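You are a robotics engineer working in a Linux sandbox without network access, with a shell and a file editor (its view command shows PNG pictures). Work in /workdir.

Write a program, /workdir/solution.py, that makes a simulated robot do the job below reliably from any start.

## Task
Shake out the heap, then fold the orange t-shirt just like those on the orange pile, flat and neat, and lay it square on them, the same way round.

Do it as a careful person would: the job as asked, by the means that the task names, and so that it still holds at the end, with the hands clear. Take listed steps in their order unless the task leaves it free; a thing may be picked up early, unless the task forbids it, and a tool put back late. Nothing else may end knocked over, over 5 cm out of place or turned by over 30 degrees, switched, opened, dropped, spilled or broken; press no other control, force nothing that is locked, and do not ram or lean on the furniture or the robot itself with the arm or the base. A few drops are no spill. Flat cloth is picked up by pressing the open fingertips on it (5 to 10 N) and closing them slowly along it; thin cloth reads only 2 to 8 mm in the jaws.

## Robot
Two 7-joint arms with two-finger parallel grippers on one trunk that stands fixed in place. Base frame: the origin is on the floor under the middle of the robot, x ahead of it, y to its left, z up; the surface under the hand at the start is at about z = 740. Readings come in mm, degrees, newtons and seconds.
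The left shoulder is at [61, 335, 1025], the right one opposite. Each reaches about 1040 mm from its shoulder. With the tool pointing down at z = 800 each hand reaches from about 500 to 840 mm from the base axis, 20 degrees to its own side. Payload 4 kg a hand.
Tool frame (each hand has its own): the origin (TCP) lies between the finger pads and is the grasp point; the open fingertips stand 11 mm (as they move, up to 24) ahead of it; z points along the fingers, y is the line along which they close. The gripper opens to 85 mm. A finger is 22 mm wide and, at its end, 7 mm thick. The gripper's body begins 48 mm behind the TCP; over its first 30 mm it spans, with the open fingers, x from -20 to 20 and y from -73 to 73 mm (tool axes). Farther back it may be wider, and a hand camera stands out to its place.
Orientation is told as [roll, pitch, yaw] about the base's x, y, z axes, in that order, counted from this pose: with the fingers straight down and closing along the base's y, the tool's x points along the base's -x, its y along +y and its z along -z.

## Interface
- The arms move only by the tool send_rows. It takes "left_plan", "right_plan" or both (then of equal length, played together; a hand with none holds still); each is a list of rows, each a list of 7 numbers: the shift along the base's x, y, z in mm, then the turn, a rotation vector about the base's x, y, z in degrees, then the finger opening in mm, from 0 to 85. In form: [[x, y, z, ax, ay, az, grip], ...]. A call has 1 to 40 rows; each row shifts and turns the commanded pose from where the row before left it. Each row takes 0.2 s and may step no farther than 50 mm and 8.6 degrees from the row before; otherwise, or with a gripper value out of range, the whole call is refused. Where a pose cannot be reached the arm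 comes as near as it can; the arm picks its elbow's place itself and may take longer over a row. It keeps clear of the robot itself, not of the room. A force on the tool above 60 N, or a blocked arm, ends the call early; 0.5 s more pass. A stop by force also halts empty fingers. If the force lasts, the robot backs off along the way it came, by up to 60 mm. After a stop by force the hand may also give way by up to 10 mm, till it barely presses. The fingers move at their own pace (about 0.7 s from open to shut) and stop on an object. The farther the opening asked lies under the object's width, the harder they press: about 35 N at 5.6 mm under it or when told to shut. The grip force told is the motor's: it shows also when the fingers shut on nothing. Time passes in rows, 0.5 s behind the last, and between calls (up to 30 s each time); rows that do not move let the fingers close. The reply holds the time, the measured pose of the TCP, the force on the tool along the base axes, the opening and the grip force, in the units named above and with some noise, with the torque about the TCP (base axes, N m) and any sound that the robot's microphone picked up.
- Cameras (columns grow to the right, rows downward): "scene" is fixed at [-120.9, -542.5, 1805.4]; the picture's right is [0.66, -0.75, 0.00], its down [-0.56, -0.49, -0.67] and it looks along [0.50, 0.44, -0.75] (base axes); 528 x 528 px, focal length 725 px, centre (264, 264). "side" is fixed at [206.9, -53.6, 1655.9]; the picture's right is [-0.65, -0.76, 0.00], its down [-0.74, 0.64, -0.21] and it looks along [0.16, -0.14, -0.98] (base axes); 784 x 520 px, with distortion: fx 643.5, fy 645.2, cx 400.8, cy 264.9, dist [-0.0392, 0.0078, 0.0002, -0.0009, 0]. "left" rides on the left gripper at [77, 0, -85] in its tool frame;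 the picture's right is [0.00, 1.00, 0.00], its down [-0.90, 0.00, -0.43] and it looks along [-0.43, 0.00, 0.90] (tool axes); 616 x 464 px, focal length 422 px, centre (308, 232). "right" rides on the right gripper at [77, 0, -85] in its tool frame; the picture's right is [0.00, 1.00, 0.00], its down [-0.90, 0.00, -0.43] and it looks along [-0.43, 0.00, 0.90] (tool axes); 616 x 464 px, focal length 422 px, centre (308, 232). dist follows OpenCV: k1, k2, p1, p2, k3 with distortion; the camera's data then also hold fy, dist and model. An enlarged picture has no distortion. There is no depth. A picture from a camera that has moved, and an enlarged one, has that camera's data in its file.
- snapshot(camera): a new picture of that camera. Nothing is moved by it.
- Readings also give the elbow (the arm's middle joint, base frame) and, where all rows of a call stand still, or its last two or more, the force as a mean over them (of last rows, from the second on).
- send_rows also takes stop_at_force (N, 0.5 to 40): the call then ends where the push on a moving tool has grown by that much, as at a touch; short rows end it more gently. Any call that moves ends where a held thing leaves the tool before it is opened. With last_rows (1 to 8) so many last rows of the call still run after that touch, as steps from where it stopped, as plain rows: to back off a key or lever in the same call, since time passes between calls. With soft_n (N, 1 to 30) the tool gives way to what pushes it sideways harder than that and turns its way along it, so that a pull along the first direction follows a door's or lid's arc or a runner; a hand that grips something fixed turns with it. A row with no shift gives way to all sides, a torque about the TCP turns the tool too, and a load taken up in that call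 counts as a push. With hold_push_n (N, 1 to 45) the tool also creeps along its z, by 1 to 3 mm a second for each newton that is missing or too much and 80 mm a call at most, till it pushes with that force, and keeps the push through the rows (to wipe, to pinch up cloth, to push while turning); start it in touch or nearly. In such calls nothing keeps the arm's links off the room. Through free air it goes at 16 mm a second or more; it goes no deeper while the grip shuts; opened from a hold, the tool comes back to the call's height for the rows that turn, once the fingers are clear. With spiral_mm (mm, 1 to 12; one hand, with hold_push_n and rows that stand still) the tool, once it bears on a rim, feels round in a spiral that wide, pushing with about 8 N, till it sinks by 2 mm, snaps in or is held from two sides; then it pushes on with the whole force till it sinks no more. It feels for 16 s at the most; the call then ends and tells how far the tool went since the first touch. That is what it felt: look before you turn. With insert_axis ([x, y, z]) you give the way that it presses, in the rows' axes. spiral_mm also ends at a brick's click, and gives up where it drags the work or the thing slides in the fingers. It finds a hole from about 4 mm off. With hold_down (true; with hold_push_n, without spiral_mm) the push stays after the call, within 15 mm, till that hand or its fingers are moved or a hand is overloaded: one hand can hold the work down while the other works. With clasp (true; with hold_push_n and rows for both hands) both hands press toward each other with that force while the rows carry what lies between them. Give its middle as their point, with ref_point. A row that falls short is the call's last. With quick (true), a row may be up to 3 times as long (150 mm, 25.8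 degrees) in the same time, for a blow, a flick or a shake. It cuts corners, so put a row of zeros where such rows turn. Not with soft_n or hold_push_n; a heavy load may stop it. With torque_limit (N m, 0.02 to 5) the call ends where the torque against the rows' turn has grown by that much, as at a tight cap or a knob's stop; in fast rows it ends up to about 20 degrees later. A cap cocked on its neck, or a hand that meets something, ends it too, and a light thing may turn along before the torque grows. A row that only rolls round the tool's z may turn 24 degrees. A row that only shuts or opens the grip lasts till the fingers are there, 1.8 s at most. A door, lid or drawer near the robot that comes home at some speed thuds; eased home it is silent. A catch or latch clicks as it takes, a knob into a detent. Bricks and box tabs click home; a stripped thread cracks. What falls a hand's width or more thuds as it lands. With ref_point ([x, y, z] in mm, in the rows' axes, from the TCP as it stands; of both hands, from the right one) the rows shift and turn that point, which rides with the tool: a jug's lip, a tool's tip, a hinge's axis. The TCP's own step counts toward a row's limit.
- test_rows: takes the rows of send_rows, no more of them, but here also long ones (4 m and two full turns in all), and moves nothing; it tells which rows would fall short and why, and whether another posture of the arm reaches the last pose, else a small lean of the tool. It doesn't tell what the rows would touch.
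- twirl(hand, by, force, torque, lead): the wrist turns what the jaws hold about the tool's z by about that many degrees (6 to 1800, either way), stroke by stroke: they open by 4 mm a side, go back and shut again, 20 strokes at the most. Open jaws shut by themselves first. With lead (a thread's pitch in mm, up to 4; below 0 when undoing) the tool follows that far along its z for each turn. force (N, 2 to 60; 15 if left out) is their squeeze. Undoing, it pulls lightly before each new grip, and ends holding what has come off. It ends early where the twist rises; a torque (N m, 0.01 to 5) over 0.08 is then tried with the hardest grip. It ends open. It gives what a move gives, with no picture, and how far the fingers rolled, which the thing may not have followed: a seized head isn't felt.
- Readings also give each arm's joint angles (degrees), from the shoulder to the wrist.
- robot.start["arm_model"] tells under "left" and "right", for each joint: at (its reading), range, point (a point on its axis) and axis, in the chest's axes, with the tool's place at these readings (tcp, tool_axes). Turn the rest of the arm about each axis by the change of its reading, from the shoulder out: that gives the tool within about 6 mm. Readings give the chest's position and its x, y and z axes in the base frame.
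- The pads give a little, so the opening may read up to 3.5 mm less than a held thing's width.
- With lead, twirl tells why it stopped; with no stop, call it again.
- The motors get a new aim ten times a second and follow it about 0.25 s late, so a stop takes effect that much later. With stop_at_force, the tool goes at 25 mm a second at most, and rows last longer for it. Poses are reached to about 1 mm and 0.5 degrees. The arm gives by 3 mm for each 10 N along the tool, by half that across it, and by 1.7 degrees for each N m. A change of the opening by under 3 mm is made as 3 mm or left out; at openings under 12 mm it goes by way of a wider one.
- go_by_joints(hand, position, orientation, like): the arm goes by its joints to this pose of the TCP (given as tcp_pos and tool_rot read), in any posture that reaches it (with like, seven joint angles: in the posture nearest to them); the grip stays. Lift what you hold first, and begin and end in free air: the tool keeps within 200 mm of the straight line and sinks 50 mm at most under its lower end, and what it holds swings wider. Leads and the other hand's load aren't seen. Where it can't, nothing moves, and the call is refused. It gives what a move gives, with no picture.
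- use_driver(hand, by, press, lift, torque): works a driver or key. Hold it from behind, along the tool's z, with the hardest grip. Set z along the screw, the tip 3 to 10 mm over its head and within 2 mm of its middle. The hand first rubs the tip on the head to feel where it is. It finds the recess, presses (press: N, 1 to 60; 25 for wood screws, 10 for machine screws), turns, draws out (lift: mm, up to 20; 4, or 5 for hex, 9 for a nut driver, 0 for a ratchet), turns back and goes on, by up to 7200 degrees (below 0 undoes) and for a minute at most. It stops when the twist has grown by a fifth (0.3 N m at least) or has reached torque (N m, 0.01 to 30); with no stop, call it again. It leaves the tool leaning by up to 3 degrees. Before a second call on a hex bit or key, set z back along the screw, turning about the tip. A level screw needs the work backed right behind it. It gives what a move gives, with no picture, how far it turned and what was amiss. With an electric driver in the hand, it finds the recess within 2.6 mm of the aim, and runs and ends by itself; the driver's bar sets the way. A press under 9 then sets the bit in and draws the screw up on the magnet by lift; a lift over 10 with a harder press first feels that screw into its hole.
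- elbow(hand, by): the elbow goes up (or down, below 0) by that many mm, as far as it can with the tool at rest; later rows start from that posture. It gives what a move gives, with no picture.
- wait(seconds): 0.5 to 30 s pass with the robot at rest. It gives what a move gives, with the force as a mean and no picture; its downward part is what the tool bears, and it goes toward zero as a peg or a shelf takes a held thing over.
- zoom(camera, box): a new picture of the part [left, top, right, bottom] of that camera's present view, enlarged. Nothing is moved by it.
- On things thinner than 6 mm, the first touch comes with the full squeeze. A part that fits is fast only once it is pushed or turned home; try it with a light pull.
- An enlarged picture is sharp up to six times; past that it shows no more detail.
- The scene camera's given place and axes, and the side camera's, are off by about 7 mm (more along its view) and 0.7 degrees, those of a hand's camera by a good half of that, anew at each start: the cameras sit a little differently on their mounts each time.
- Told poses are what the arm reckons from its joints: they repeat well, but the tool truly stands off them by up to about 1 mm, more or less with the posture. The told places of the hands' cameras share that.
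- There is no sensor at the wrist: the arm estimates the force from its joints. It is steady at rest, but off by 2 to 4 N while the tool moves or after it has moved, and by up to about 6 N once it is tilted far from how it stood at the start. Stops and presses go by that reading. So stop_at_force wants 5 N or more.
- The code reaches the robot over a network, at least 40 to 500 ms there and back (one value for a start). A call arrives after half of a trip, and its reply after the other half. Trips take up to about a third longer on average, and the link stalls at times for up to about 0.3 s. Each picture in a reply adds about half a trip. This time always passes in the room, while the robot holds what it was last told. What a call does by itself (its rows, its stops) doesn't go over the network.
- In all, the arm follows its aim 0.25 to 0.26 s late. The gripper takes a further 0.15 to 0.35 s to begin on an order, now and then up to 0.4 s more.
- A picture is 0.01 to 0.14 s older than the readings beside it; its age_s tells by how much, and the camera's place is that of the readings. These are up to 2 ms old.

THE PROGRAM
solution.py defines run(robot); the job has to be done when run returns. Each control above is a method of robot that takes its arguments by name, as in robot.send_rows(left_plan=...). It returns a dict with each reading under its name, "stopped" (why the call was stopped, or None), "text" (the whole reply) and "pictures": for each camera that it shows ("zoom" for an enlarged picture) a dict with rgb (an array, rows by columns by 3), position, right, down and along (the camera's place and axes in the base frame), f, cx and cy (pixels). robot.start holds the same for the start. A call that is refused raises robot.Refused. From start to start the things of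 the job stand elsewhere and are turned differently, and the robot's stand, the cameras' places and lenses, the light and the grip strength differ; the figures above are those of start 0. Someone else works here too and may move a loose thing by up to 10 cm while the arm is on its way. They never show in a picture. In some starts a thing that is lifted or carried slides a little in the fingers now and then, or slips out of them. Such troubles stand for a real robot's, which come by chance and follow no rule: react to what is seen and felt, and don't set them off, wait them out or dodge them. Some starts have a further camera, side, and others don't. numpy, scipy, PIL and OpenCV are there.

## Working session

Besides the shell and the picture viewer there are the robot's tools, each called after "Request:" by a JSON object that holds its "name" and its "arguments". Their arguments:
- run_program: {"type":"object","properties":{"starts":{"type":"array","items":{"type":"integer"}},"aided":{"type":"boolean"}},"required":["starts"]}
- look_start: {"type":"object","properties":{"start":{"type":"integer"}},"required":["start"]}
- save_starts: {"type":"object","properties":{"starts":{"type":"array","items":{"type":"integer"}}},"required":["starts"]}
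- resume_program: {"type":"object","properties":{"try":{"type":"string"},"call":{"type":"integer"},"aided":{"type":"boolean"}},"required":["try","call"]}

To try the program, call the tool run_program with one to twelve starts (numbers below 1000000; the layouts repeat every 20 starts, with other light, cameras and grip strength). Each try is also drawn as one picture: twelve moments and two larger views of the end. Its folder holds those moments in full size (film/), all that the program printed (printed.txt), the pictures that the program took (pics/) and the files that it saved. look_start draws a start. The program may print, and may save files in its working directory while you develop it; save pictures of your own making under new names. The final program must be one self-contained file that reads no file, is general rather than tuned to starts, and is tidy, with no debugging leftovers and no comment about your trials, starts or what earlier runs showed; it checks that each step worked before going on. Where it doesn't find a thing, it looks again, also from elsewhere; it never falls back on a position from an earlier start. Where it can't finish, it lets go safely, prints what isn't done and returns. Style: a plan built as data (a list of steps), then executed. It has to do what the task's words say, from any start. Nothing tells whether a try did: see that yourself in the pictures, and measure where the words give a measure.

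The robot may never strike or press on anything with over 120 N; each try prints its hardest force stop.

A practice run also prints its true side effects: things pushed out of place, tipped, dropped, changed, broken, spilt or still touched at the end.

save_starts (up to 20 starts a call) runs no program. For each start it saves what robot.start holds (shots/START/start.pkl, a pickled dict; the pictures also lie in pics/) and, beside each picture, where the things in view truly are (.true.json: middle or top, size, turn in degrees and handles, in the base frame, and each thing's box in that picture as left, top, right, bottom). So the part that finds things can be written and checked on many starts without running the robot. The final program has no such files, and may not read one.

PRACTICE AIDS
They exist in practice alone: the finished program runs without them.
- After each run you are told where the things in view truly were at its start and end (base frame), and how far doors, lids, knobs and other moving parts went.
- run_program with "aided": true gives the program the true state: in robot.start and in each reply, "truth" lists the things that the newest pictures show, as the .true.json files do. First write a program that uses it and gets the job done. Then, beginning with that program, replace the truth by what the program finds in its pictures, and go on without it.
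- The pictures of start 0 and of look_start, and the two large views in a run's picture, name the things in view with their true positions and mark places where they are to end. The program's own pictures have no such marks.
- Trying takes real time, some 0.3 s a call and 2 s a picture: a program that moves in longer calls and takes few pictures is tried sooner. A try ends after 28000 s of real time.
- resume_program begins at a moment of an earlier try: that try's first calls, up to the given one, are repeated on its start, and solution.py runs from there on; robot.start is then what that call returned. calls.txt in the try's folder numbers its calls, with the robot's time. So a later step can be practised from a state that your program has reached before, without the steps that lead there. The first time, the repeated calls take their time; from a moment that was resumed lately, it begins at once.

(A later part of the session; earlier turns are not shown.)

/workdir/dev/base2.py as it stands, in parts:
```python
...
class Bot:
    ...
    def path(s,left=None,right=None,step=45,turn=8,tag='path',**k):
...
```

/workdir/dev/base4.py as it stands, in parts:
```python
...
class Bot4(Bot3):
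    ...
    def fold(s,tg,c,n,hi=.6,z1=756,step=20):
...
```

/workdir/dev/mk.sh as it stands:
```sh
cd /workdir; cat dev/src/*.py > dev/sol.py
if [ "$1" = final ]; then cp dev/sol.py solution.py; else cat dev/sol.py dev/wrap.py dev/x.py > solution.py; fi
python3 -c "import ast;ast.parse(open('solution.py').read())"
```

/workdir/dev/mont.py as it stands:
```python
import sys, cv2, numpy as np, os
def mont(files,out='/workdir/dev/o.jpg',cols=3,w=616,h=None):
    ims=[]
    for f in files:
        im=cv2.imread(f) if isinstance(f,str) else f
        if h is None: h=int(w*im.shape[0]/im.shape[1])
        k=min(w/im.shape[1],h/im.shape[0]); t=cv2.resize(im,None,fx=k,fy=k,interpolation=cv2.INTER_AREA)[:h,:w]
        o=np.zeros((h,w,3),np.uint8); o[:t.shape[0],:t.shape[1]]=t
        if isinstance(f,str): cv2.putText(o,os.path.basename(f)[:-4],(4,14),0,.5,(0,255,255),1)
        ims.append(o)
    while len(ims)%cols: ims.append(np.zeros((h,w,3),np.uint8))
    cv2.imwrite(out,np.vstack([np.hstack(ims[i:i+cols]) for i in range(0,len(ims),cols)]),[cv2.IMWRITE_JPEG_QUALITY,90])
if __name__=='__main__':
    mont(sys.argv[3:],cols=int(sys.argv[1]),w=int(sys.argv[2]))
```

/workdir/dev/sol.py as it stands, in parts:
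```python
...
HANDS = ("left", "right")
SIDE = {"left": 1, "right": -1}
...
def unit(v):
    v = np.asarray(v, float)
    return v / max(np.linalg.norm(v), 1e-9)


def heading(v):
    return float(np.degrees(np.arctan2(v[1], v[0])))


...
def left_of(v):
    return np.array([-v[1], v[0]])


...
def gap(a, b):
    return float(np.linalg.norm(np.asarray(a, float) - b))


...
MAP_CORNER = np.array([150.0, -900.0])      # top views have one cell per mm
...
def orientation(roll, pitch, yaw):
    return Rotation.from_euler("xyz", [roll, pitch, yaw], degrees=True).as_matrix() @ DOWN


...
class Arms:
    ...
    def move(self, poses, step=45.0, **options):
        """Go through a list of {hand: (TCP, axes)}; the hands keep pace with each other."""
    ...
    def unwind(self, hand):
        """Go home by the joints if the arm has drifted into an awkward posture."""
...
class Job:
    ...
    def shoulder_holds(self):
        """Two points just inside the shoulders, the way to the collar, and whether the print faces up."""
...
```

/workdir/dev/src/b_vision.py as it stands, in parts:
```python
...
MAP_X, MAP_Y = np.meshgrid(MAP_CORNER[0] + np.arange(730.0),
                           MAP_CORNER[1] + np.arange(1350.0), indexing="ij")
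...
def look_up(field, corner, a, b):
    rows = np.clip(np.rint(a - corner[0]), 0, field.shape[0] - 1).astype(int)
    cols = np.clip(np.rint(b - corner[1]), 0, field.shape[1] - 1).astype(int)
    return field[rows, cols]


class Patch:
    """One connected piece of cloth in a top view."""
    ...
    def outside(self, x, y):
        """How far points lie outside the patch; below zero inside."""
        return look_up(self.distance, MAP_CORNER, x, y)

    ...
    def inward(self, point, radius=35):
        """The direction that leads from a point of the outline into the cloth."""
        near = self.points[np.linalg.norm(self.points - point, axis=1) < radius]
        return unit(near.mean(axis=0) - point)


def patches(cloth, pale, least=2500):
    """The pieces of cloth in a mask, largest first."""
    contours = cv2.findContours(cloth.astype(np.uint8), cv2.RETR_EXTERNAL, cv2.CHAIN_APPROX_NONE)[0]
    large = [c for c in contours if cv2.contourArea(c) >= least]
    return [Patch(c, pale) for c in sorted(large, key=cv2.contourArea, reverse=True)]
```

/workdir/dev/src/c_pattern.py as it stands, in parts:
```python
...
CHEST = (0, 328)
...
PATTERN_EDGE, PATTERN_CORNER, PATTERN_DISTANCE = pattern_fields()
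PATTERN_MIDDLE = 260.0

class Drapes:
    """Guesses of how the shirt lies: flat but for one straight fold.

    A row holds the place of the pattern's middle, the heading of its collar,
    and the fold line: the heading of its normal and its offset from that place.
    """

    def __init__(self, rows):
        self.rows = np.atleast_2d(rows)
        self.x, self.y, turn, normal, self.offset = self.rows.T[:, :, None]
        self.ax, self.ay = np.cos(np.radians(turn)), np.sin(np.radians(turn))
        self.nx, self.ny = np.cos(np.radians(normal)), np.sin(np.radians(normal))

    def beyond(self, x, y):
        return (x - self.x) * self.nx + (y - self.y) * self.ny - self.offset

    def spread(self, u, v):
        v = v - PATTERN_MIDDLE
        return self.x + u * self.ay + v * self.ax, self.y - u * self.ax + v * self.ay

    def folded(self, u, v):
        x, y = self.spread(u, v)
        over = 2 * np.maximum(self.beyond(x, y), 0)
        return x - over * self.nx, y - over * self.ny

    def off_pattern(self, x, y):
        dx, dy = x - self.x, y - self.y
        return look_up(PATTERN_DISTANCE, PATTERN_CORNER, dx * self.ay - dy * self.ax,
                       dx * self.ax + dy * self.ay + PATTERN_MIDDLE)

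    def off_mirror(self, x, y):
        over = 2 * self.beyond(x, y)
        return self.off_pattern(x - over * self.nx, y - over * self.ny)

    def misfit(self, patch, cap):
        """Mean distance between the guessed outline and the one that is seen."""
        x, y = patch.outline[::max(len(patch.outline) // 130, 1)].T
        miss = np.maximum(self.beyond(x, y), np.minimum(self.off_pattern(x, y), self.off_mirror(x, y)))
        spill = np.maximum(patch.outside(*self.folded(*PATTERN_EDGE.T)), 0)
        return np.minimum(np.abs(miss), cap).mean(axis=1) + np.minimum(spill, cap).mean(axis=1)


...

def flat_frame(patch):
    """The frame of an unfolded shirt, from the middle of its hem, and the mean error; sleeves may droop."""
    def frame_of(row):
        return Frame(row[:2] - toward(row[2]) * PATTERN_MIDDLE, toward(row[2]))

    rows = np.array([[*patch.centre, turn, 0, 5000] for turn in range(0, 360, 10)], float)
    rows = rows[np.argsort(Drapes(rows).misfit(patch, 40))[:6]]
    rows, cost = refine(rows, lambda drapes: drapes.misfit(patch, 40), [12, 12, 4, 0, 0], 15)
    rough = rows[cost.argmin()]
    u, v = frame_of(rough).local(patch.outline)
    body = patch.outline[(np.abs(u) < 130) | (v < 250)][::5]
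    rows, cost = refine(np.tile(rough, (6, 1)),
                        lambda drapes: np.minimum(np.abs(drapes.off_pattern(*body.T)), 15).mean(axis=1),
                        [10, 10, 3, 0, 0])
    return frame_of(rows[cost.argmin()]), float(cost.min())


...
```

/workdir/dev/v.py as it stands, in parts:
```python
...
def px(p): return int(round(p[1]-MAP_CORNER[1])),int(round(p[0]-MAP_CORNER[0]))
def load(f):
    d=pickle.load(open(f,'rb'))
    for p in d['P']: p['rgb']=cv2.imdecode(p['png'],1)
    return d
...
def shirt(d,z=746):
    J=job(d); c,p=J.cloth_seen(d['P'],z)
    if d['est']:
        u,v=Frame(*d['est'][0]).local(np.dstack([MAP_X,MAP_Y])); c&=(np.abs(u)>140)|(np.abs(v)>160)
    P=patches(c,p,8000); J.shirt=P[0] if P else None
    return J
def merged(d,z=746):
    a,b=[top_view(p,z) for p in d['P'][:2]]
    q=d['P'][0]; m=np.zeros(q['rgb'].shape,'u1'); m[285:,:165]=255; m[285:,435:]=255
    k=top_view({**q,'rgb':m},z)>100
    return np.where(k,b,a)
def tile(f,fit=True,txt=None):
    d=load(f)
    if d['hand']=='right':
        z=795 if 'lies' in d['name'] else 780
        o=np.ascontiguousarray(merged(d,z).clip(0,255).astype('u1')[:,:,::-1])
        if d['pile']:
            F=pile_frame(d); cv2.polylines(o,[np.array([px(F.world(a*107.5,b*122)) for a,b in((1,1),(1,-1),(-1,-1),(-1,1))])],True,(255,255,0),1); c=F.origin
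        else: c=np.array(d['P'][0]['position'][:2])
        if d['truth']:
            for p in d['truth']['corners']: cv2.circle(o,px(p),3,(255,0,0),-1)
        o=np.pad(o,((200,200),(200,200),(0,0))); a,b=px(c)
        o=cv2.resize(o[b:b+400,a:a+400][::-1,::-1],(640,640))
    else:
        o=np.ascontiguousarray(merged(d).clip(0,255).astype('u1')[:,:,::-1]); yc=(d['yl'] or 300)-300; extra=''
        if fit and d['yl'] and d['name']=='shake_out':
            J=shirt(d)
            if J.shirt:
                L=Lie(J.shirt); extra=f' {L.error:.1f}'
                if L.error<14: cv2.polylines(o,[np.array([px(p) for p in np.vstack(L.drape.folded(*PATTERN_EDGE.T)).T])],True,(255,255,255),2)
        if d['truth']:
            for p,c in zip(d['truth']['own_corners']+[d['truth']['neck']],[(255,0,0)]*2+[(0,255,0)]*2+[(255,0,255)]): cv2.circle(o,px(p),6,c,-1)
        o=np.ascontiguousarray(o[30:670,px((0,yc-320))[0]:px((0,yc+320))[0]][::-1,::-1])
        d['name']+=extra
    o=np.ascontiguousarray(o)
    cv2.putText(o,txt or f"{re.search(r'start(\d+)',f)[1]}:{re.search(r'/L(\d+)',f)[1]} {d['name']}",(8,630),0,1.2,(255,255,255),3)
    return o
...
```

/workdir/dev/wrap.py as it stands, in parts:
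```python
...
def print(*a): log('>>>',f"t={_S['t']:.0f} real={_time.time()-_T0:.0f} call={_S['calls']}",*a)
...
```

View /workdir/dev/o.jpg

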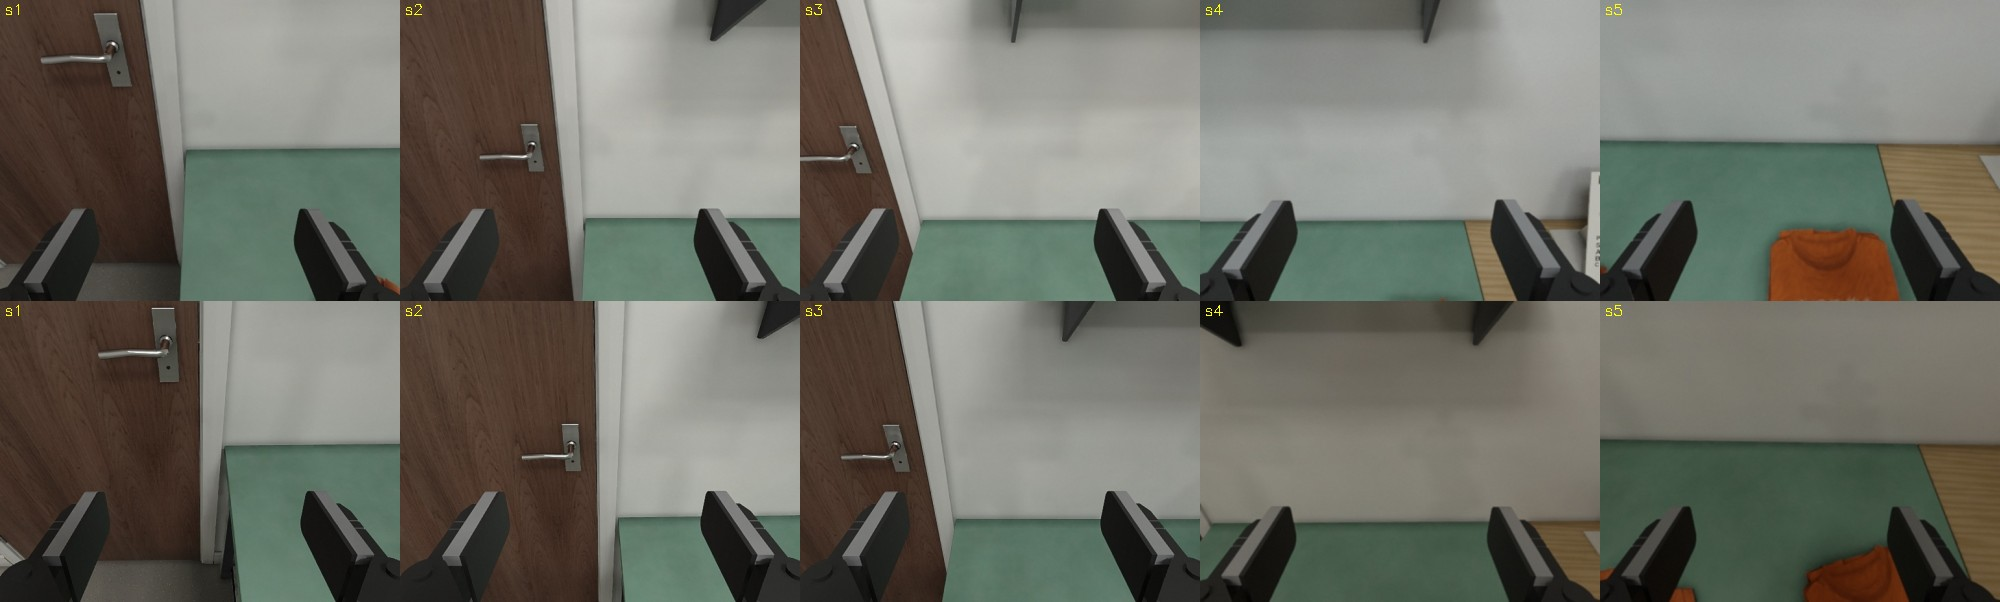

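```bash
cd /workdir; cat > dev/x.py <<'E'
def _run(R):
    A=Arms(R)
    for h in HANDS: A.unwind(h)
    import pickle
    out=[]
    for h,p,ax in (('left',(380,250,1400),-105),('left',(400,100,1400),-105),('left',(420,100,1250),-110),('left',(420,250,1250),-110)):
        s=SIDE[h]
        axes=Rotation.from_euler('y',ax,degrees=True).as_matrix()@orientation(0,0,180)
        A.move([{h:(np.array(p,float),axes)}])
        P=R.snapshot(camera=h)['pictures'][h]; out.append(P); cv2.imwrite(f's{len(out)}.jpg',P['rgb'][:,:,::-1])
    pickle.dump(out,open('shelf.pkl','wb'))
E
bash dev/mk.sh
```

```text
(no output)
```

Request:
{"name": "run_program", "arguments": {"starts": [8]}}

```text
start 8: the program ran to its end; ended at 20 s after 10 calls; force stops 0; side effects: none; picture: runs/020_start8/film.png
truly, at the start (base frame, mm): orange t-shirt middle [417.0, -16.0, 777.0], its own corners (two of the hem, then the upper outer ends) [[405.0, 52.0, 742.0], [435.0, 8.0, 742.0], [427.0, -127.0, 741.0], [354.0, -2.0, 745.0]], the middle of its top edge [410.0, -50.0, 797.0], 16% lying open; folded orange t-shirt middle [466.0, -461.0, 771.0], turned -88.0 degrees; folded orange t-shirt middle [475.0, -456.0, 750.0], turned -91.0 degrees
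truly, at the end (base frame, mm): orange t-shirt middle [417.0, -16.0, 777.0], its own corners (two of the hem, then the upper outer ends) [[405.0, 52.0, 742.0], [435.0, 8.0, 742.0], [427.0, -127.0, 741.0], [354.0, -2.0, 745.0]], the middle of its top edge [410.0, -50.0, 797.0], 16% lying open; folded orange t-shirt middle [466.0, -461.0, 771.0], turned -88.0 degrees; folded orange t-shirt middle [475.0, -456.0, 750.0], turned -91.0 degrees; shirt basket middle [705.0, -79.0, 1485.0], turned -93.0 degrees; yellow plug middle [439.0, -849.0, 745.0], turned -90.0 degrees
t 19.5
```

```bash
cd /workdir; python3 dev/mont.py 2 616 runs/020_start8/s?.jpg; python3 -c "
import pickle
for p in pickle.load(open('runs/020_start8/shelf.pkl','rb')): print(p['position'],p['along'])"
```

```text
[ 279.5  250.4 1452.6] [ 0.9829  0.0023 -0.1839]
[ 298.3  100.8 1452.5] [ 9.843e-01 -7.000e-04 -1.763e-01]
[ 299.9  100.5 1432.5] [ 0.9863 -0.0016 -0.1646]
[ 306.9  175.8 1362.2] [ 0.9917  0.001  -0.1282]
```

View /workdir/dev/o.jpg

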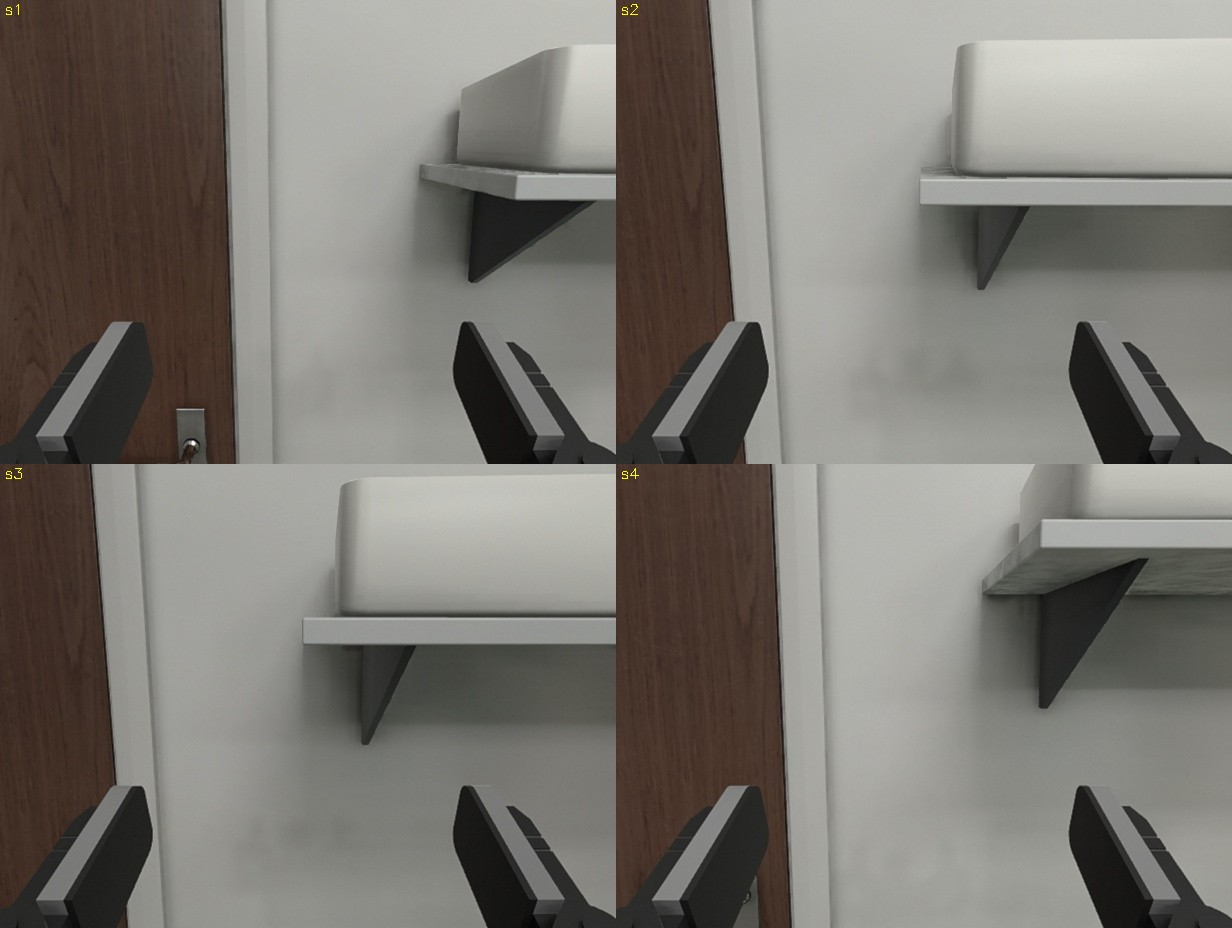

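```bash
cd /workdir; python3 - <<'E'
import pickle,numpy as np
P=pickle.load(open('runs/020_start8/shelf.pkl','rb'))
def tri(obs):
    A=np.zeros((3,3));b=np.zeros(3)
    for i,(c,r) in obs.items():
        p=P[i]; d=np.array(p['along'])+np.array(p['right'])*(c-308)/p['f']+np.array(p['down'])*(r-232)/p['f']; d/=np.linalg.norm(d)
        M=np.eye(3)-np.outer(d,d); A+=M; b+=M@p['position']
    return np.linalg.solve(A,b).round()
print('corner',tri({0:(516,199),1:(304,205),3:(426,83)}))
print('tip',tri({0:(472,281),1:(365,289),3:(428,243)}))
print('brk',tri({0:(596,201),1:(412,207),3:(530,95)}))
E
grep -h "carry\|shake\|lay" runs/005_start1/log.txt | cut -c1-300 | head; cat runs/020_start8/log.txt | cut -c1-300; grep -n "def carry" -A22 dev/base3.py; grep -n "def pair" -A5 dev/base3.py
```

```text
corner [ 579.  103. 1421.]
tip [ 842.   24. 1279.]
brk [ 607.   25. 1417.]
#4 carry t=177.3 real=43  | l [619.8, 105.3, 1264.7] [-11 -26   3] F[-2.3, 1.3, -0.1] w3.6 j[  0  32 -59  40  39  91 142] | r [344.0, 94.9, 1266.8] [-12   7 180] F[0.5, -2.0, -0.6] w3.6 j[ 48  24 -18  37   9 106 -60] 
#5 shake t=182.7 real=57  | l [620.3, 105.0, 1264.8] [-11 -26   3] F[-2.2, -0.8, 0.1] w3.6 j[  0  32 -60  40  40  92 142] | r [344.1, 94.6, 1266.8] [-12   8 180] F[1.3, -1.8, -0.7] w3.6 j[ 47  24 -20  38  10 106 -60] 
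#8 lay t=189.6 real=78  | l [627.1, -196.7, 772.0] [ -9 -10   0] F[-2.6, -0.5, 0.4] w3.6 j[ 34  77 -42  31  45  67 124] | r [348.1, -199.9, 773.3] [  0   0 180] F[0.5, -0.4, 0.3] w3.6 j[ 15  33 -12 130  20  19 -45] 
#1 go_by_joints unwind t=3.3 r=1  | l [ 399  500 1022] [  0   0 110] F[0.8, 0.0, -0.3] w85.2 j[-30  12  -4  98   1  70  96] 
#2 go_by_joints unwind t=7.2 r=2  | r [ 400 -500 1022] [   0    0 -110] F[0.9, 0.7, -0.7] w85.2 j[-28  12  -2  98   0  70  96] 
#3   t=11.1 r=4  | l [ 381  251 1399] [179  75  -1] F[-0.2, -0.2, -0.7] w85.2 j[ -52  -56  -17  133 -113   38   90] 
#5   t=14.2 r=6  | l [ 400  100 1400] [179  75  -1] F[-0.7, -0.8, -1.4] w85.2 j[ -45  -59  -45  120 -124    5   84] 
#7   t=17.9 r=7  | l [ 402  100 1382] [-180   74    0] F[0.5, -0.7, -0.7] w85.2 j[ -45  -59  -48  123 -169    6  127] ["left hand out of reach, approached as far as the arm can: row 1 (row 1: the arm would meet the robot's body; short by 19.0 mm and 1.0 degrees)"]
#9   t=19.5 r=8  | l [ 411  176 1315] [180  72   0] F[-0.8, 0.8, -0.8] w85.2 j[ -52  -59  -48  142 -171   32  129] ["left hand out of reach, approached as far as the arm can: row 3 (row 3: the arm would meet the robot's body; short by 19.0 mm and 0.0 degrees)"]
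16:    def carry(s,way,tag='carry',**k):
17-        """way: list of {hand:(tip,yaw)}"""
18-        cur={h:(s.tip(h),s.yw[h]) for h in way[0]}; out={h:[] for h in cur}
19-        for w in way:
20-            n=int(max(np.ceil(max(np.linalg.norm(np.array(w[h][0])-cur[h][0])/130,abs(w[h][1]-cur[h][1])/40,.1)) for h in cur))
21-            for i in range(1,n+1):
22-                for h in cur: out[h].append(hold(h,cur[h][0]+(np.array(w[h][0])-cur[h][0])*i/n,cur[h][1]+(w[h][1]-cur[h][1])*i/n))
23-            cur={h:(np.array(w[h][0],float),w[h][1]) for h in cur}
24-        for h in cur: s.yw[h]=cur[h][1]
25-        return s.path(**out,tag=tag,**k)
26-    def pinch(s,tg,w=40,push=7,z=785):
27-        s.yw=getattr(s,'yw',{})
28-        for h in tg: s.yw[h]=s.yaw(h); s.grip[h]=w
29-        s.carry([{h:([*(p+[0,SG[h]*40]),900],y) for h,(p,y) in tg.items()},{h:([*p,z+30],y) for h,(p,y) in tg.items()},{h:([*p,z-22],y) for h,(p,y) in tg.items()}],tag='above')
30-        s.path(**{h:[(s.pos(h)-[0,0,z-755],None,w)] for h in tg},step=5,stop_at_force=6,tag='touch')
31-        rows=[[0,0,0,0,0,0,w/2],[0]*7]
32-        s.send('pinch',**{h+'_plan':rows for h in tg},hold_push_n=push)
33-        for h in tg: s.grip[h]=0
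34-    def release(s,hs,w=25,up=60):
35-        s.path(**{h:[(None,None,w)] for h in hs},tag='open')
36-        s.path(**{h:[(s.pos(h)+[0,0,up],None,w,4),(s.pos(h)+[0,SG[h]*40,up+90],None,w)] for h in hs},tag='rise')
37-    def pair(s,c,face,D,z):
38-        """hands across direction face (deg): 0 = left hand at +y"""
37:    def pair(s,c,face,D,z):
38-        """hands across direction face (deg): 0 = left hand at +y"""
39-        e=np.array([-np.sin(np.radians(face)),np.cos(np.radians(face))])
40-        return {h:([*(np.array(c)+SG[h]*e*D/2),z],s.off[h]+face) for h in SG}
```

```bash
cd /workdir; grep -B4 "fell short" runs/018_start15/log.txt | cut -c1-50 | head -0; sed -n '/call=170 shake/,/#175/p' runs/018_start15/log.txt | cut -c1-400; cat > dev/ds.py <<'E'
import sys; A=sys.argv[1:]; sys.argv=['']
exec(open('/workdir/dev/v.py').read().split("if __name__")[0])
import os
D=pickle.load(open('dev/ds.pkl','rb')) if os.path.exists('dev/ds.pkl') else {}
for r in A:
  for f in sorted(glob.glob(f'runs/{r}_start*/L*.pkl')):
    if f in D or not re.search('shake|lay',f): continue
    d=load(f)
    if not d['truth'] or d['truth']['lies_open']<.36: continue
    J=shirt(d)
    if not J.shirt: continue
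    S=J.shirt
    D[f]=dict(contour=(S.outline-MAP_CORNER)[:,None,::-1].astype(np.int32),printed=S.printed,truth=d['truth'],yl=d['yl'],img=cv2.imencode('.jpg',merged(d).clip(0,255).astype('u1')[:,:,::-1])[1])
pickle.dump(D,open('dev/ds.pkl','wb')); print(len(D))
E
python3 dev/ds.py 016 018
```

```text
>>> t=437 real=1561 call=170 shake out: the shoulders do not lie free yet
#171  travel<pinch<spread_from<shake_out t=443.5 r=1567  | l [343 -14 786] [  0   0 148] F[1.0, 0.5, -0.1] w40.3 j[ 26  46 -37 105  38  43 -52] | r [ 775 -275  810] [ -4   4 146] F[-36.3, -5.2, -6.0] w40.0 j[  8  65  15  40 -15  70 -32] 
#172  travel<go_home<put_down<recover t=448.9 r=1572  | l [ 400  501 1021] [  0   0 111] F[0.3, 1.5, -0.7] w85.2 j[-75  25 -69  97  24  75  71] | r [ 395 -506  998] [   4   -4 -108] F[0.3, 1.1, -1.1] w85.2 j[-26  10  -1 105   4  61  96] 
#173 go_by_joints unwind<go_home<put_down<recover t=453.8 r=1574  | l [ 400  500 1022] [  0   0 110] F[0.2, 0.7, 0.9] w85.2 j[-28  12  -2  98   0  71  96] 
#174 go_by_joints unwind<go_home<put_down<recover t=455.4 r=1575  | r [ 400 -500 1023] [   0    0 -110] F[-1.7, -0.4, -2.9] w85.2 j[-28  12  -1  98   0  70  97] 
#175  travel<look_down<look_down<look<recover t=458.2 r=1576  | l [ 428  212 1172] [  0   0 150] F[1.8, -1.2, 1.0] w85.2 j[  6  11 -15  72   3  98   9] 
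116
```

```bash
cd /workdir; cat > dev/fit2.py <<'E'
import sys; A=sys.argv[1:]; sys.argv=['']
exec(open('/workdir/dev/v.py').read().split("if __name__")[0])
D=pickle.load(open('dev/ds.pkl','rb'))
def patch(e):
    P=Patch(e['contour'],np.zeros(MAP_X.shape,bool)); P.printed=e['printed']; return P
def terr(L,t):
    K=np.array(t['own_corners']+[t['neck']])[:,:2]
    return min(np.mean([gap(L.place(s*u,w),k) for (u,w),k in zip([(165,8),(-165,8),(265,365),(-265,365),(0,452)],K)]) for s in(1,-1))
def pic(e,L,txt,extra=()):
    o=cv2.imdecode(e['img'],1); yc=e['yl']-300
    cv2.polylines(o,[np.array([px(p) for p in np.vstack(L.drape.folded(*PATTERN_EDGE.T)).T])],True,(255,255,255),2)
    for p,c in zip(e['truth']['own_corners']+[e['truth']['neck']],[(255,0,0)]*2+[(0,255,0)]*2+[(255,0,255)]): cv2.circle(o,px(p),8,c,-1)
    for p in extra: cv2.circle(o,px(p),13,(0,255,255),4)
    o=np.ascontiguousarray(o[170:670,px((0,yc-320))[0]:px((0,yc+320))[0]][::-1,::-1])
    cv2.putText(o,txt,(8,490),0,1.5,(255,255,255),4); return o
E
python3 - <<'E'
p='dev/src/c_pattern.py'; s=open(p).read()
a=s.index('class Drapes:'); b=s.index('def flat_frame(')
s=s[:a]+'''class Drapes:
    """Guesses of how the shirt lies: flat but for one straight fold.

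    A row holds the place of the pattern's middle, the heading of its collar,
    the fold line (the heading of its normal and its offset from that place),
    and the per cent by which the cloth is drawn out along it and gathered across it.
    """

    def __init__(self, rows):
        self.x, self.y, turn, normal, self.offset, drawn, gathered = np.atleast_2d(rows).T[:, :, None]
        self.ax, self.ay = np.cos(np.radians(turn)), np.sin(np.radians(turn))
        self.nx, self.ny = np.cos(np.radians(normal)), np.sin(np.radians(normal))
        self.long, self.short = 1 + drawn / 100, 1 - gathered / 100

    def beyond(self, x, y):
        return (x - self.x) * self.nx + (y - self.y) * self.ny - self.offset

    def scaled(self, x, y, along, across):
        slide = ((y - self.y) * self.nx - (x - self.x) * self.ny) * (along - 1)
        rise = self.beyond(x, y) * (across - 1)
        return x - slide * self.ny + rise * self.nx, y + slide * self.nx + rise * self.ny

    def spread(self, u, v):
        v = v - PATTERN_MIDDLE
        return self.scaled(self.x + u * self.ay + v * self.ax, self.y - u * self.ax + v * self.ay,
                           self.long, self.short)

    def folded(self, u, v):
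        x, y = self.spread(u, v)
        over = 2 * np.maximum(self.beyond(x, y), 0)
        return x - over * self.nx, y - over * self.ny

    def off_pattern(self, x, y, mirror=1):
        x, y = self.scaled(x, y, 1 / self.long, mirror / self.short)
        dx, dy = x - self.x, y - self.y
        return look_up(PATTERN_DISTANCE, PATTERN_CORNER, dx * self.ay - dy * self.ax,
                       dx * self.ax + dy * self.ay + PATTERN_MIDDLE)

    def misfit(self, patch, cap):
        """Mean distance between the guessed outline and the one that is seen."""
        x, y = patch.outline[::max(len(patch.outline) // 130, 1)].T
        miss = np.maximum(self.beyond(x, y), np.minimum(self.off_pattern(x, y), self.off_pattern(x, y, -1)))
        spill = np.maximum(patch.outside(*self.folded(*PATTERN_EDGE.T)), 0)
        return np.minimum(np.abs(miss), cap).mean(axis=1) + np.minimum(spill, cap).mean(axis=1)


def refine(rows, cost_of, scale, rounds=30, brood=30):
    """Improve each guess by a random search with shrinking steps."""
    random = np.random.default_rng(0)
    for size in np.geomspace(1, 0.06, rounds):
        steps = random.normal(size=(len(rows), brood, 7)) * scale * size
        steps[:, 0] = 0
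        tried = rows[:, None] + steps
        tried[..., 5:] = np.clip(tried[..., 5:], LOW, HIGH)
        cost = cost_of(Drapes(tried.reshape(-1, 7))).reshape(len(rows), brood)
        rows = tried[np.arange(len(rows)), cost.argmin(axis=1)]
    return rows, cost.min(axis=1)


LOW, HIGH = [-3, 0], [6, 14]


def first_guesses(patch):
    """Each long side of the hull as the fold, with the pattern at every turn."""
    corners = patch.corners(8)
    rows = [[*patch.centre, 0, 0, 0, 0, 0]]
    for a, b in zip(corners, np.roll(corners, -1, axis=0)):
        if gap(a, b) < 120:
            continue
        along = unit(b - a)
        normal = left_of(along) * np.sign((a - patch.centre) @ left_of(along))
        seen_along, seen_across = patch.hull @ along, patch.hull @ normal
        for turn in range(0, 360, 5):
            edge = np.vstack(Drapes([0, 0, turn, 0, 0, 0, 0]).spread(*PATTERN_EDGE.T)).T
            slide = (seen_along.min() + seen_along.max() - (edge @ along).min() - (edge @ along).max()) / 2
            rise = seen_across.min() - (edge @ normal).min()
            rows.append([*(along * slide + normal * rise), turn, heading(normal), seen_across.max() - rise, 0, 0])
    return np.array(rows)


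class Lie:
    """The best guess of how a patch of cloth lies, and its mean error."""

    def __init__(self, patch):
        self.patch = patch
        rows = first_guesses(patch)
        rows = rows[np.argsort(Drapes(rows).misfit(patch, 40))[:40]]
        rows, cost = refine(rows, lambda drapes: drapes.misfit(patch, 25), [12, 12, 4, 3, 12, 2, 3], 36, 36)
        self.row=rows[cost.argmin()]
        self.drape, self.error = Drapes(rows[cost.argmin()]), float(cost.min())

    def place(self, u, v):
        return np.ravel(self.drape.folded(u, v))

    def is_bare(self, u, v):
        """Whether a point of the pattern shows at the outline with no other layer there."""
        clearance = self.drape.off_pattern(*self.drape.spread(u, v), -1)[0, 0]
        return clearance > 12 and abs(self.patch.outside(*self.place(u, v))) < 35

    def shoulders_free(self):
        return self.error < 11 and all(self.is_bare(side * 135, 432) for side in (1, -1))


'''+s[b:]
s=s.replace("[[*patch.centre, turn, 0, 5000] for","[[*patch.centre, turn, 0, 5000, 0, 0] for").replace("[12, 12, 4, 0, 0], 15","[12, 12, 4, 0, 0, 0, 0], 15").replace("[10, 10, 3, 0, 0])","[10, 10, 3, 0, 0, 0, 0])")
open(p,'w').write(s)
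p='dev/src/b_vision.py'; s=open(p).read()
s=s.replace('''        return unit(near.mean(axis=0) - point)
''','''        return unit(near.mean(axis=0) - point)

    def corners(self, tolerance):
        return cv2.approxPolyDP(self.hull.astype(np.float32), tolerance, True)[:, 0].astype(float)

    def bluntness(self, point, radius=70):
        """The share of a disc round a point that the cloth covers: a quarter at a square corner."""
        return (np.linalg.norm(self.points - point, axis=1) < radius).sum() / (np.pi * radius ** 2)
''')
open(p,'w').write(s)
E
bash dev/mk.sh; python3 - <<'E'
exec(open('dev/fit2.py').read())
import time
R=[]
for f,e in D.items():
    P=patch(e); t=time.time(); L=Lie(P); t=time.time()-t
    R.append((L.error,pic(e,L,f"{L.error:.1f} e{terr(L,e['truth']):.0f} {L.row[5]:.0f},{L.row[6]:.0f} {'F' if all(L.is_bare(s*135,432) for s in(1,-1)) else ''}"),terr(L,e['truth'])))
R.sort(key=lambda r:r[0]); print(t); print([(round(r[0],1),round(r[2])) for r in R])
mont([r[1] for r in R[:99]],cols=11,w=180)
E
```

```text
1.0815985202789307
[(3.1, 127), (3.6, 139), (3.9, 140), (4.0, 128), (4.1, 137), (4.1, 114), (4.5, 136), (4.9, 159), (5.0, 133), (5.1, 142), (5.1, 107), (5.2, 144), (5.3, 126), (5.3, 136), (5.5, 131), (5.6, 133), (5.6, 143), (5.7, 135), (6.0, 135), (6.0, 152), (6.0, 147), (6.0, 140), (6.2, 158), (6.3, 140), (6.3, 122), (6.4, 81), (6.4, 143), (6.5, 127), (6.5, 143), (6.6, 60), (6.6, 143), (6.7, 145), (6.7, 146), (6.8, 145), (6.8, 135), (7.0, 140), (7.0, 142), (7.2, 158), (7.2, 133), (7.4, 128), (7.4, 141), (7.5, 128), (7.6, 164), (8.0, 149), (8.3, 170), (8.9, 81), (9.0, 133), (9.2, 156), (9.3, 171), (9.4, 132), (9.6, 136), (9.6, 170), (9.7, 131), (9.7, 156), (10.0, 142), (10.2, 168), (10.6, 74), (10.6, 254), (10.8, 167), (10.9, 135), (11.1,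 148), (11.2, 145), (11.2, 139), (11.6, 170), (11.8, 151), (11.8, 260), (11.9, 125), (11.9, 99), (12.1, 163), (12.2, 159), (12.2, 144), (12.3, 97), (12.6, 192), (12.7, 146), (12.8, 199), (12.8, 154), (12.9, 158), (12.9, 143), (12.9, 158), (13.0, 129), (13.1, 148), (13.3, 195), (13.5, 165), (13.7, 121), (13.7, 136), (14.0, 223), (14.0, 201), (14.3, 149), (14.4, 136), (14.4, 173), (14.5, 318), (14.6, 169), (14.7, 108), (14.7, 177), (14.8, 120), (15.0, 95), (15.2, 215), (15.3, 251), (16.0, 219), (16.2, 245), (16.2, 124), (16.8, 263), (16.8, 164), (17.1, 320), (17.4, 171), (17.7, 148), (17.9, 285), (18.5, 129), (18.6, 294), (18.9, 367), (19.1, 255), (19.5, 254), (19.6, 131), (19.7, 135), (19.8, 339), (22.1, 282)]
```

View /workdir/dev/o.jpg

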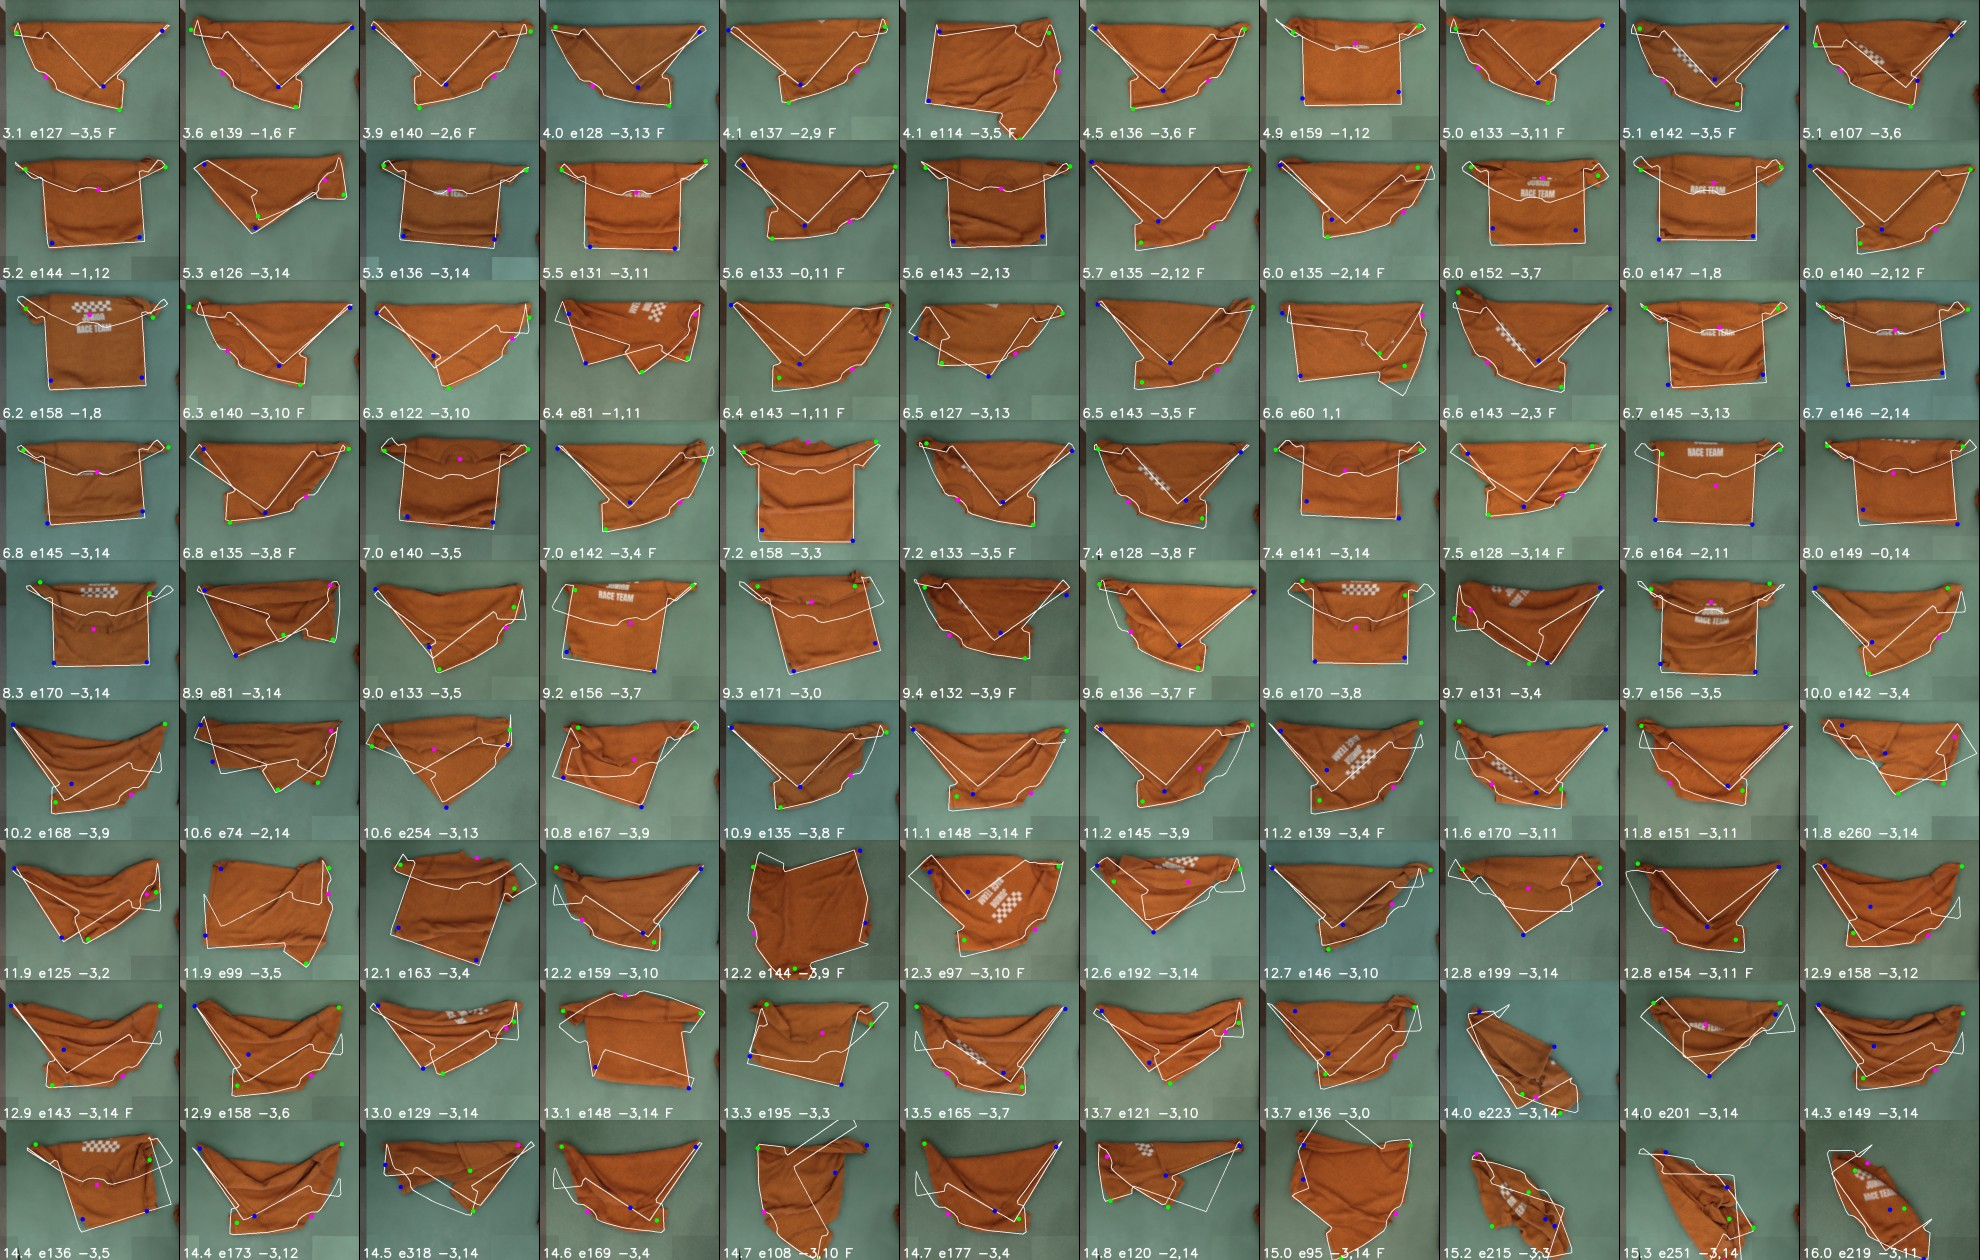

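```bash
cd /workdir; sed -i 's/^LOW, HIGH = .*/LOW, HIGH = [-6, 0], [2, 14]/' dev/src/c_pattern.py; bash dev/mk.sh; python3 - <<'E'
exec(open('dev/fit2.py').read())
R=[]
for f,e in D.items():
    P=patch(e); L=Lie(P)
    if L.error>12.5 or not all(L.is_bare(s*135,432) for s in(1,-1)): continue
    J=Job.__new__(Job); J.shirt=P; holds,up,pu=J.shoulder_holds()
    K=np.array(e['truth']['own_corners'])[:,:2]; hand=np.sign((K[2]-K[3])@left_of(up))
    c=L.place(*CHEST); n=[(np.linalg.norm(P.printed-c,axis=1)<r).sum() for r in(55,80)]
    far=(-L.drape.beyond(*P.printed.T)>35).sum()
    N=np.array(e['truth']['neck'][:2])
    print(f[5:22],f"{L.error:.1f}",L.row[5:],hand,n,far,'span',round(gap(*holds)),'to neck',[round(gap(h,N)) for h in holds])
    R.append(pic(e,L,f"{L.error:.1f} {hand:.0f} {n[1]}",holds))
mont(R,cols=8,w=245)
E
```

```text
016_start0/L10_sh 12.2 [-6. 14.] 1.0 [np.int64(0), np.int64(0)] 0 span 265 to neck [154, 139]
016_start11/L08_s 10.7 [-6. 14.] -1.0 [np.int64(689), np.int64(1812)] 1919 span 258 to neck [151, 120]
016_start14/L09_s 9.9 [-6.   9.5] -1.0 [np.int64(5176), np.int64(7163)] 9194 span 270 to neck [180, 117]
016_start15/L10_s 11.9 [-6.   7.5] 1.0 [np.int64(0), np.int64(0)] 0 span 259 to neck [118, 172]
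016_start4/L12_sh 12.2 [-6. 14.] 1.0 [np.int64(0), np.int64(0)] 0 span 266 to neck [169, 119]
016_start7/L14_sh 10.1 [-4.2 14. ] 1.0 [np.int64(0), np.int64(0)] 10 span 271 to neck [165, 129]
016_start8/L12_sh 10.6 [-5.1 14. ] 1.0 [np.int64(0), np.int64(0)] 0 span 273 to neck [171, 130]
018_start0/L07_sh 5.7 [-2.3 10.7] 1.0 [np.int64(0), np.int64(0)] 0 span 281 to neck [160, 141]
018_start0/L10_sh 3.6 [-1.   5.6] -1.0 [np.int64(296), np.int64(334)] 334 span 305 to neck [154, 170]
018_start0/L13_sh 5.7 [-5.6  8.3] -1.0 [np.int64(0), np.int64(62)] 65 span 280 to neck [119, 177]
018_start1/L07_sh 4.7 [-5.3  8.4] -1.0 [np.int64(1964), np.int64(2458)] 2459 span 280 to neck [126, 169]
018_start1/L10_sh 3.9 [-3.8 12.4] 1.0 [np.int64(0), np.int64(0)] 0 span 282 to neck [141, 158]
018_start1/L12_sh 9.6 [-5.9  7.3] 1.0 [np.int64(0), np.int64(0)] 0 span 309 to neck [156, 173]
018_start11/L14_s 6.0 [-2.6 14. ] 1.0 [np.int64(0), np.int64(0)] 0 span 280 to neck [170, 129]
018_start14/L08_s 5.6 [-0.2 10.9] -1.0 [np.int64(0), np.int64(0)] 0 span 292 to neck [136, 170]
018_start14/L11_s 6.7 [-5.5  7.5] -1.0 [np.int64(0), np.int64(0)] 0 span 290 to neck [125, 179]
018_start14/L13_s 10.4 [-6.   9.5] -1.0 [np.int64(0), np.int64(0)] 0 span 272 to neck [124, 149]
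018_start14/L15_s 6.2 [-6.   4.7] -1.0 [np.int64(151), np.int64(426)] 449 span 276 to neck [128, 164]
018_start15/L07_s 7.6 [-6.  9.] -1.0 [np.int64(307), np.int64(563)] 563 span 275 to neck [133, 171]
018_start15/L10_s 10.4 [-6.   8.1] 1.0 [np.int64(0), np.int64(0)] 0 span 292 to neck [155, 151]
018_start18/L08_s 5.7 [-6.   5.9] 1.0 [np.int64(0), np.int64(0)] 0 span 277 to neck [174, 122]
018_start18/L12_s 6.3 [-1.3 10.1] 1.0 [np.int64(0), np.int64(0)] 0 span 282 to neck [157, 146]
018_start18/L15_s 4.1 [-2.   8.6] 1.0 [np.int64(0), np.int64(0)] 0 span 294 to neck [161, 154]
018_start2/L07_sh 6.5 [-3.1  5.5] 1.0 [np.int64(0), np.int64(0)] 0 span 286 to neck [171, 142]
018_start2/L10_sh 3.9 [-1.8  7.4] 1.0 [np.int64(0), np.int64(0)] 0 span 289 to neck [138, 171]
018_start2/L14_sh 3.1 [-3.6  4.7] 1.0 [np.int64(0), np.int64(0)] 0 span 287 to neck [138, 168]
018_start3/L07_sh 6.9 [-5.6  8. ] -1.0 [np.int64(2250), np.int64(2753)] 2753 span 279 to neck [134, 165]
018_start4/L07_sh 6.4 [-1.4 11.4] 1.0 [np.int64(0), np.int64(0)] 0 span 281 to neck [161, 137]
018_start4/L10_sh 4.3 [-3.7  5.8] 1.0 [np.int64(0), np.int64(0)] 0 span 288 to neck [133, 169]
018_start4/L13_sh 7.3 [-6.  12.5] 1.0 [np.int64(0), np.int64(0)] 0 span 279 to neck [165, 124]
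018_start4/L15_sh 9.4 [-5.5  8.5] 1.0 [np.int64(0), np.int64(0)] 0 span 278 to neck [127, 171]
018_start8/L06_sh 6.6 [-1.9  3.8] -1.0 [np.int64(2186), np.int64(2748)] 2748 span 293 to neck [149, 161]
018_start8/L09_sh 4.0 [-3.6  3.7] 1.0 [np.int64(0), np.int64(0)] 0 span 296 to neck [149, 168]
018_start8/L12_sh 4.6 [-4.8 12.1] 1.0 [np.int64(0), np.int64(0)] 0 span 276 to neck [130, 166]
018_start9/L06_sh 11.5 [-6.  0.] -1.0 [np.int64(5284), np.int64(8332)] 9426 span 287 to neck [165, 152]
```

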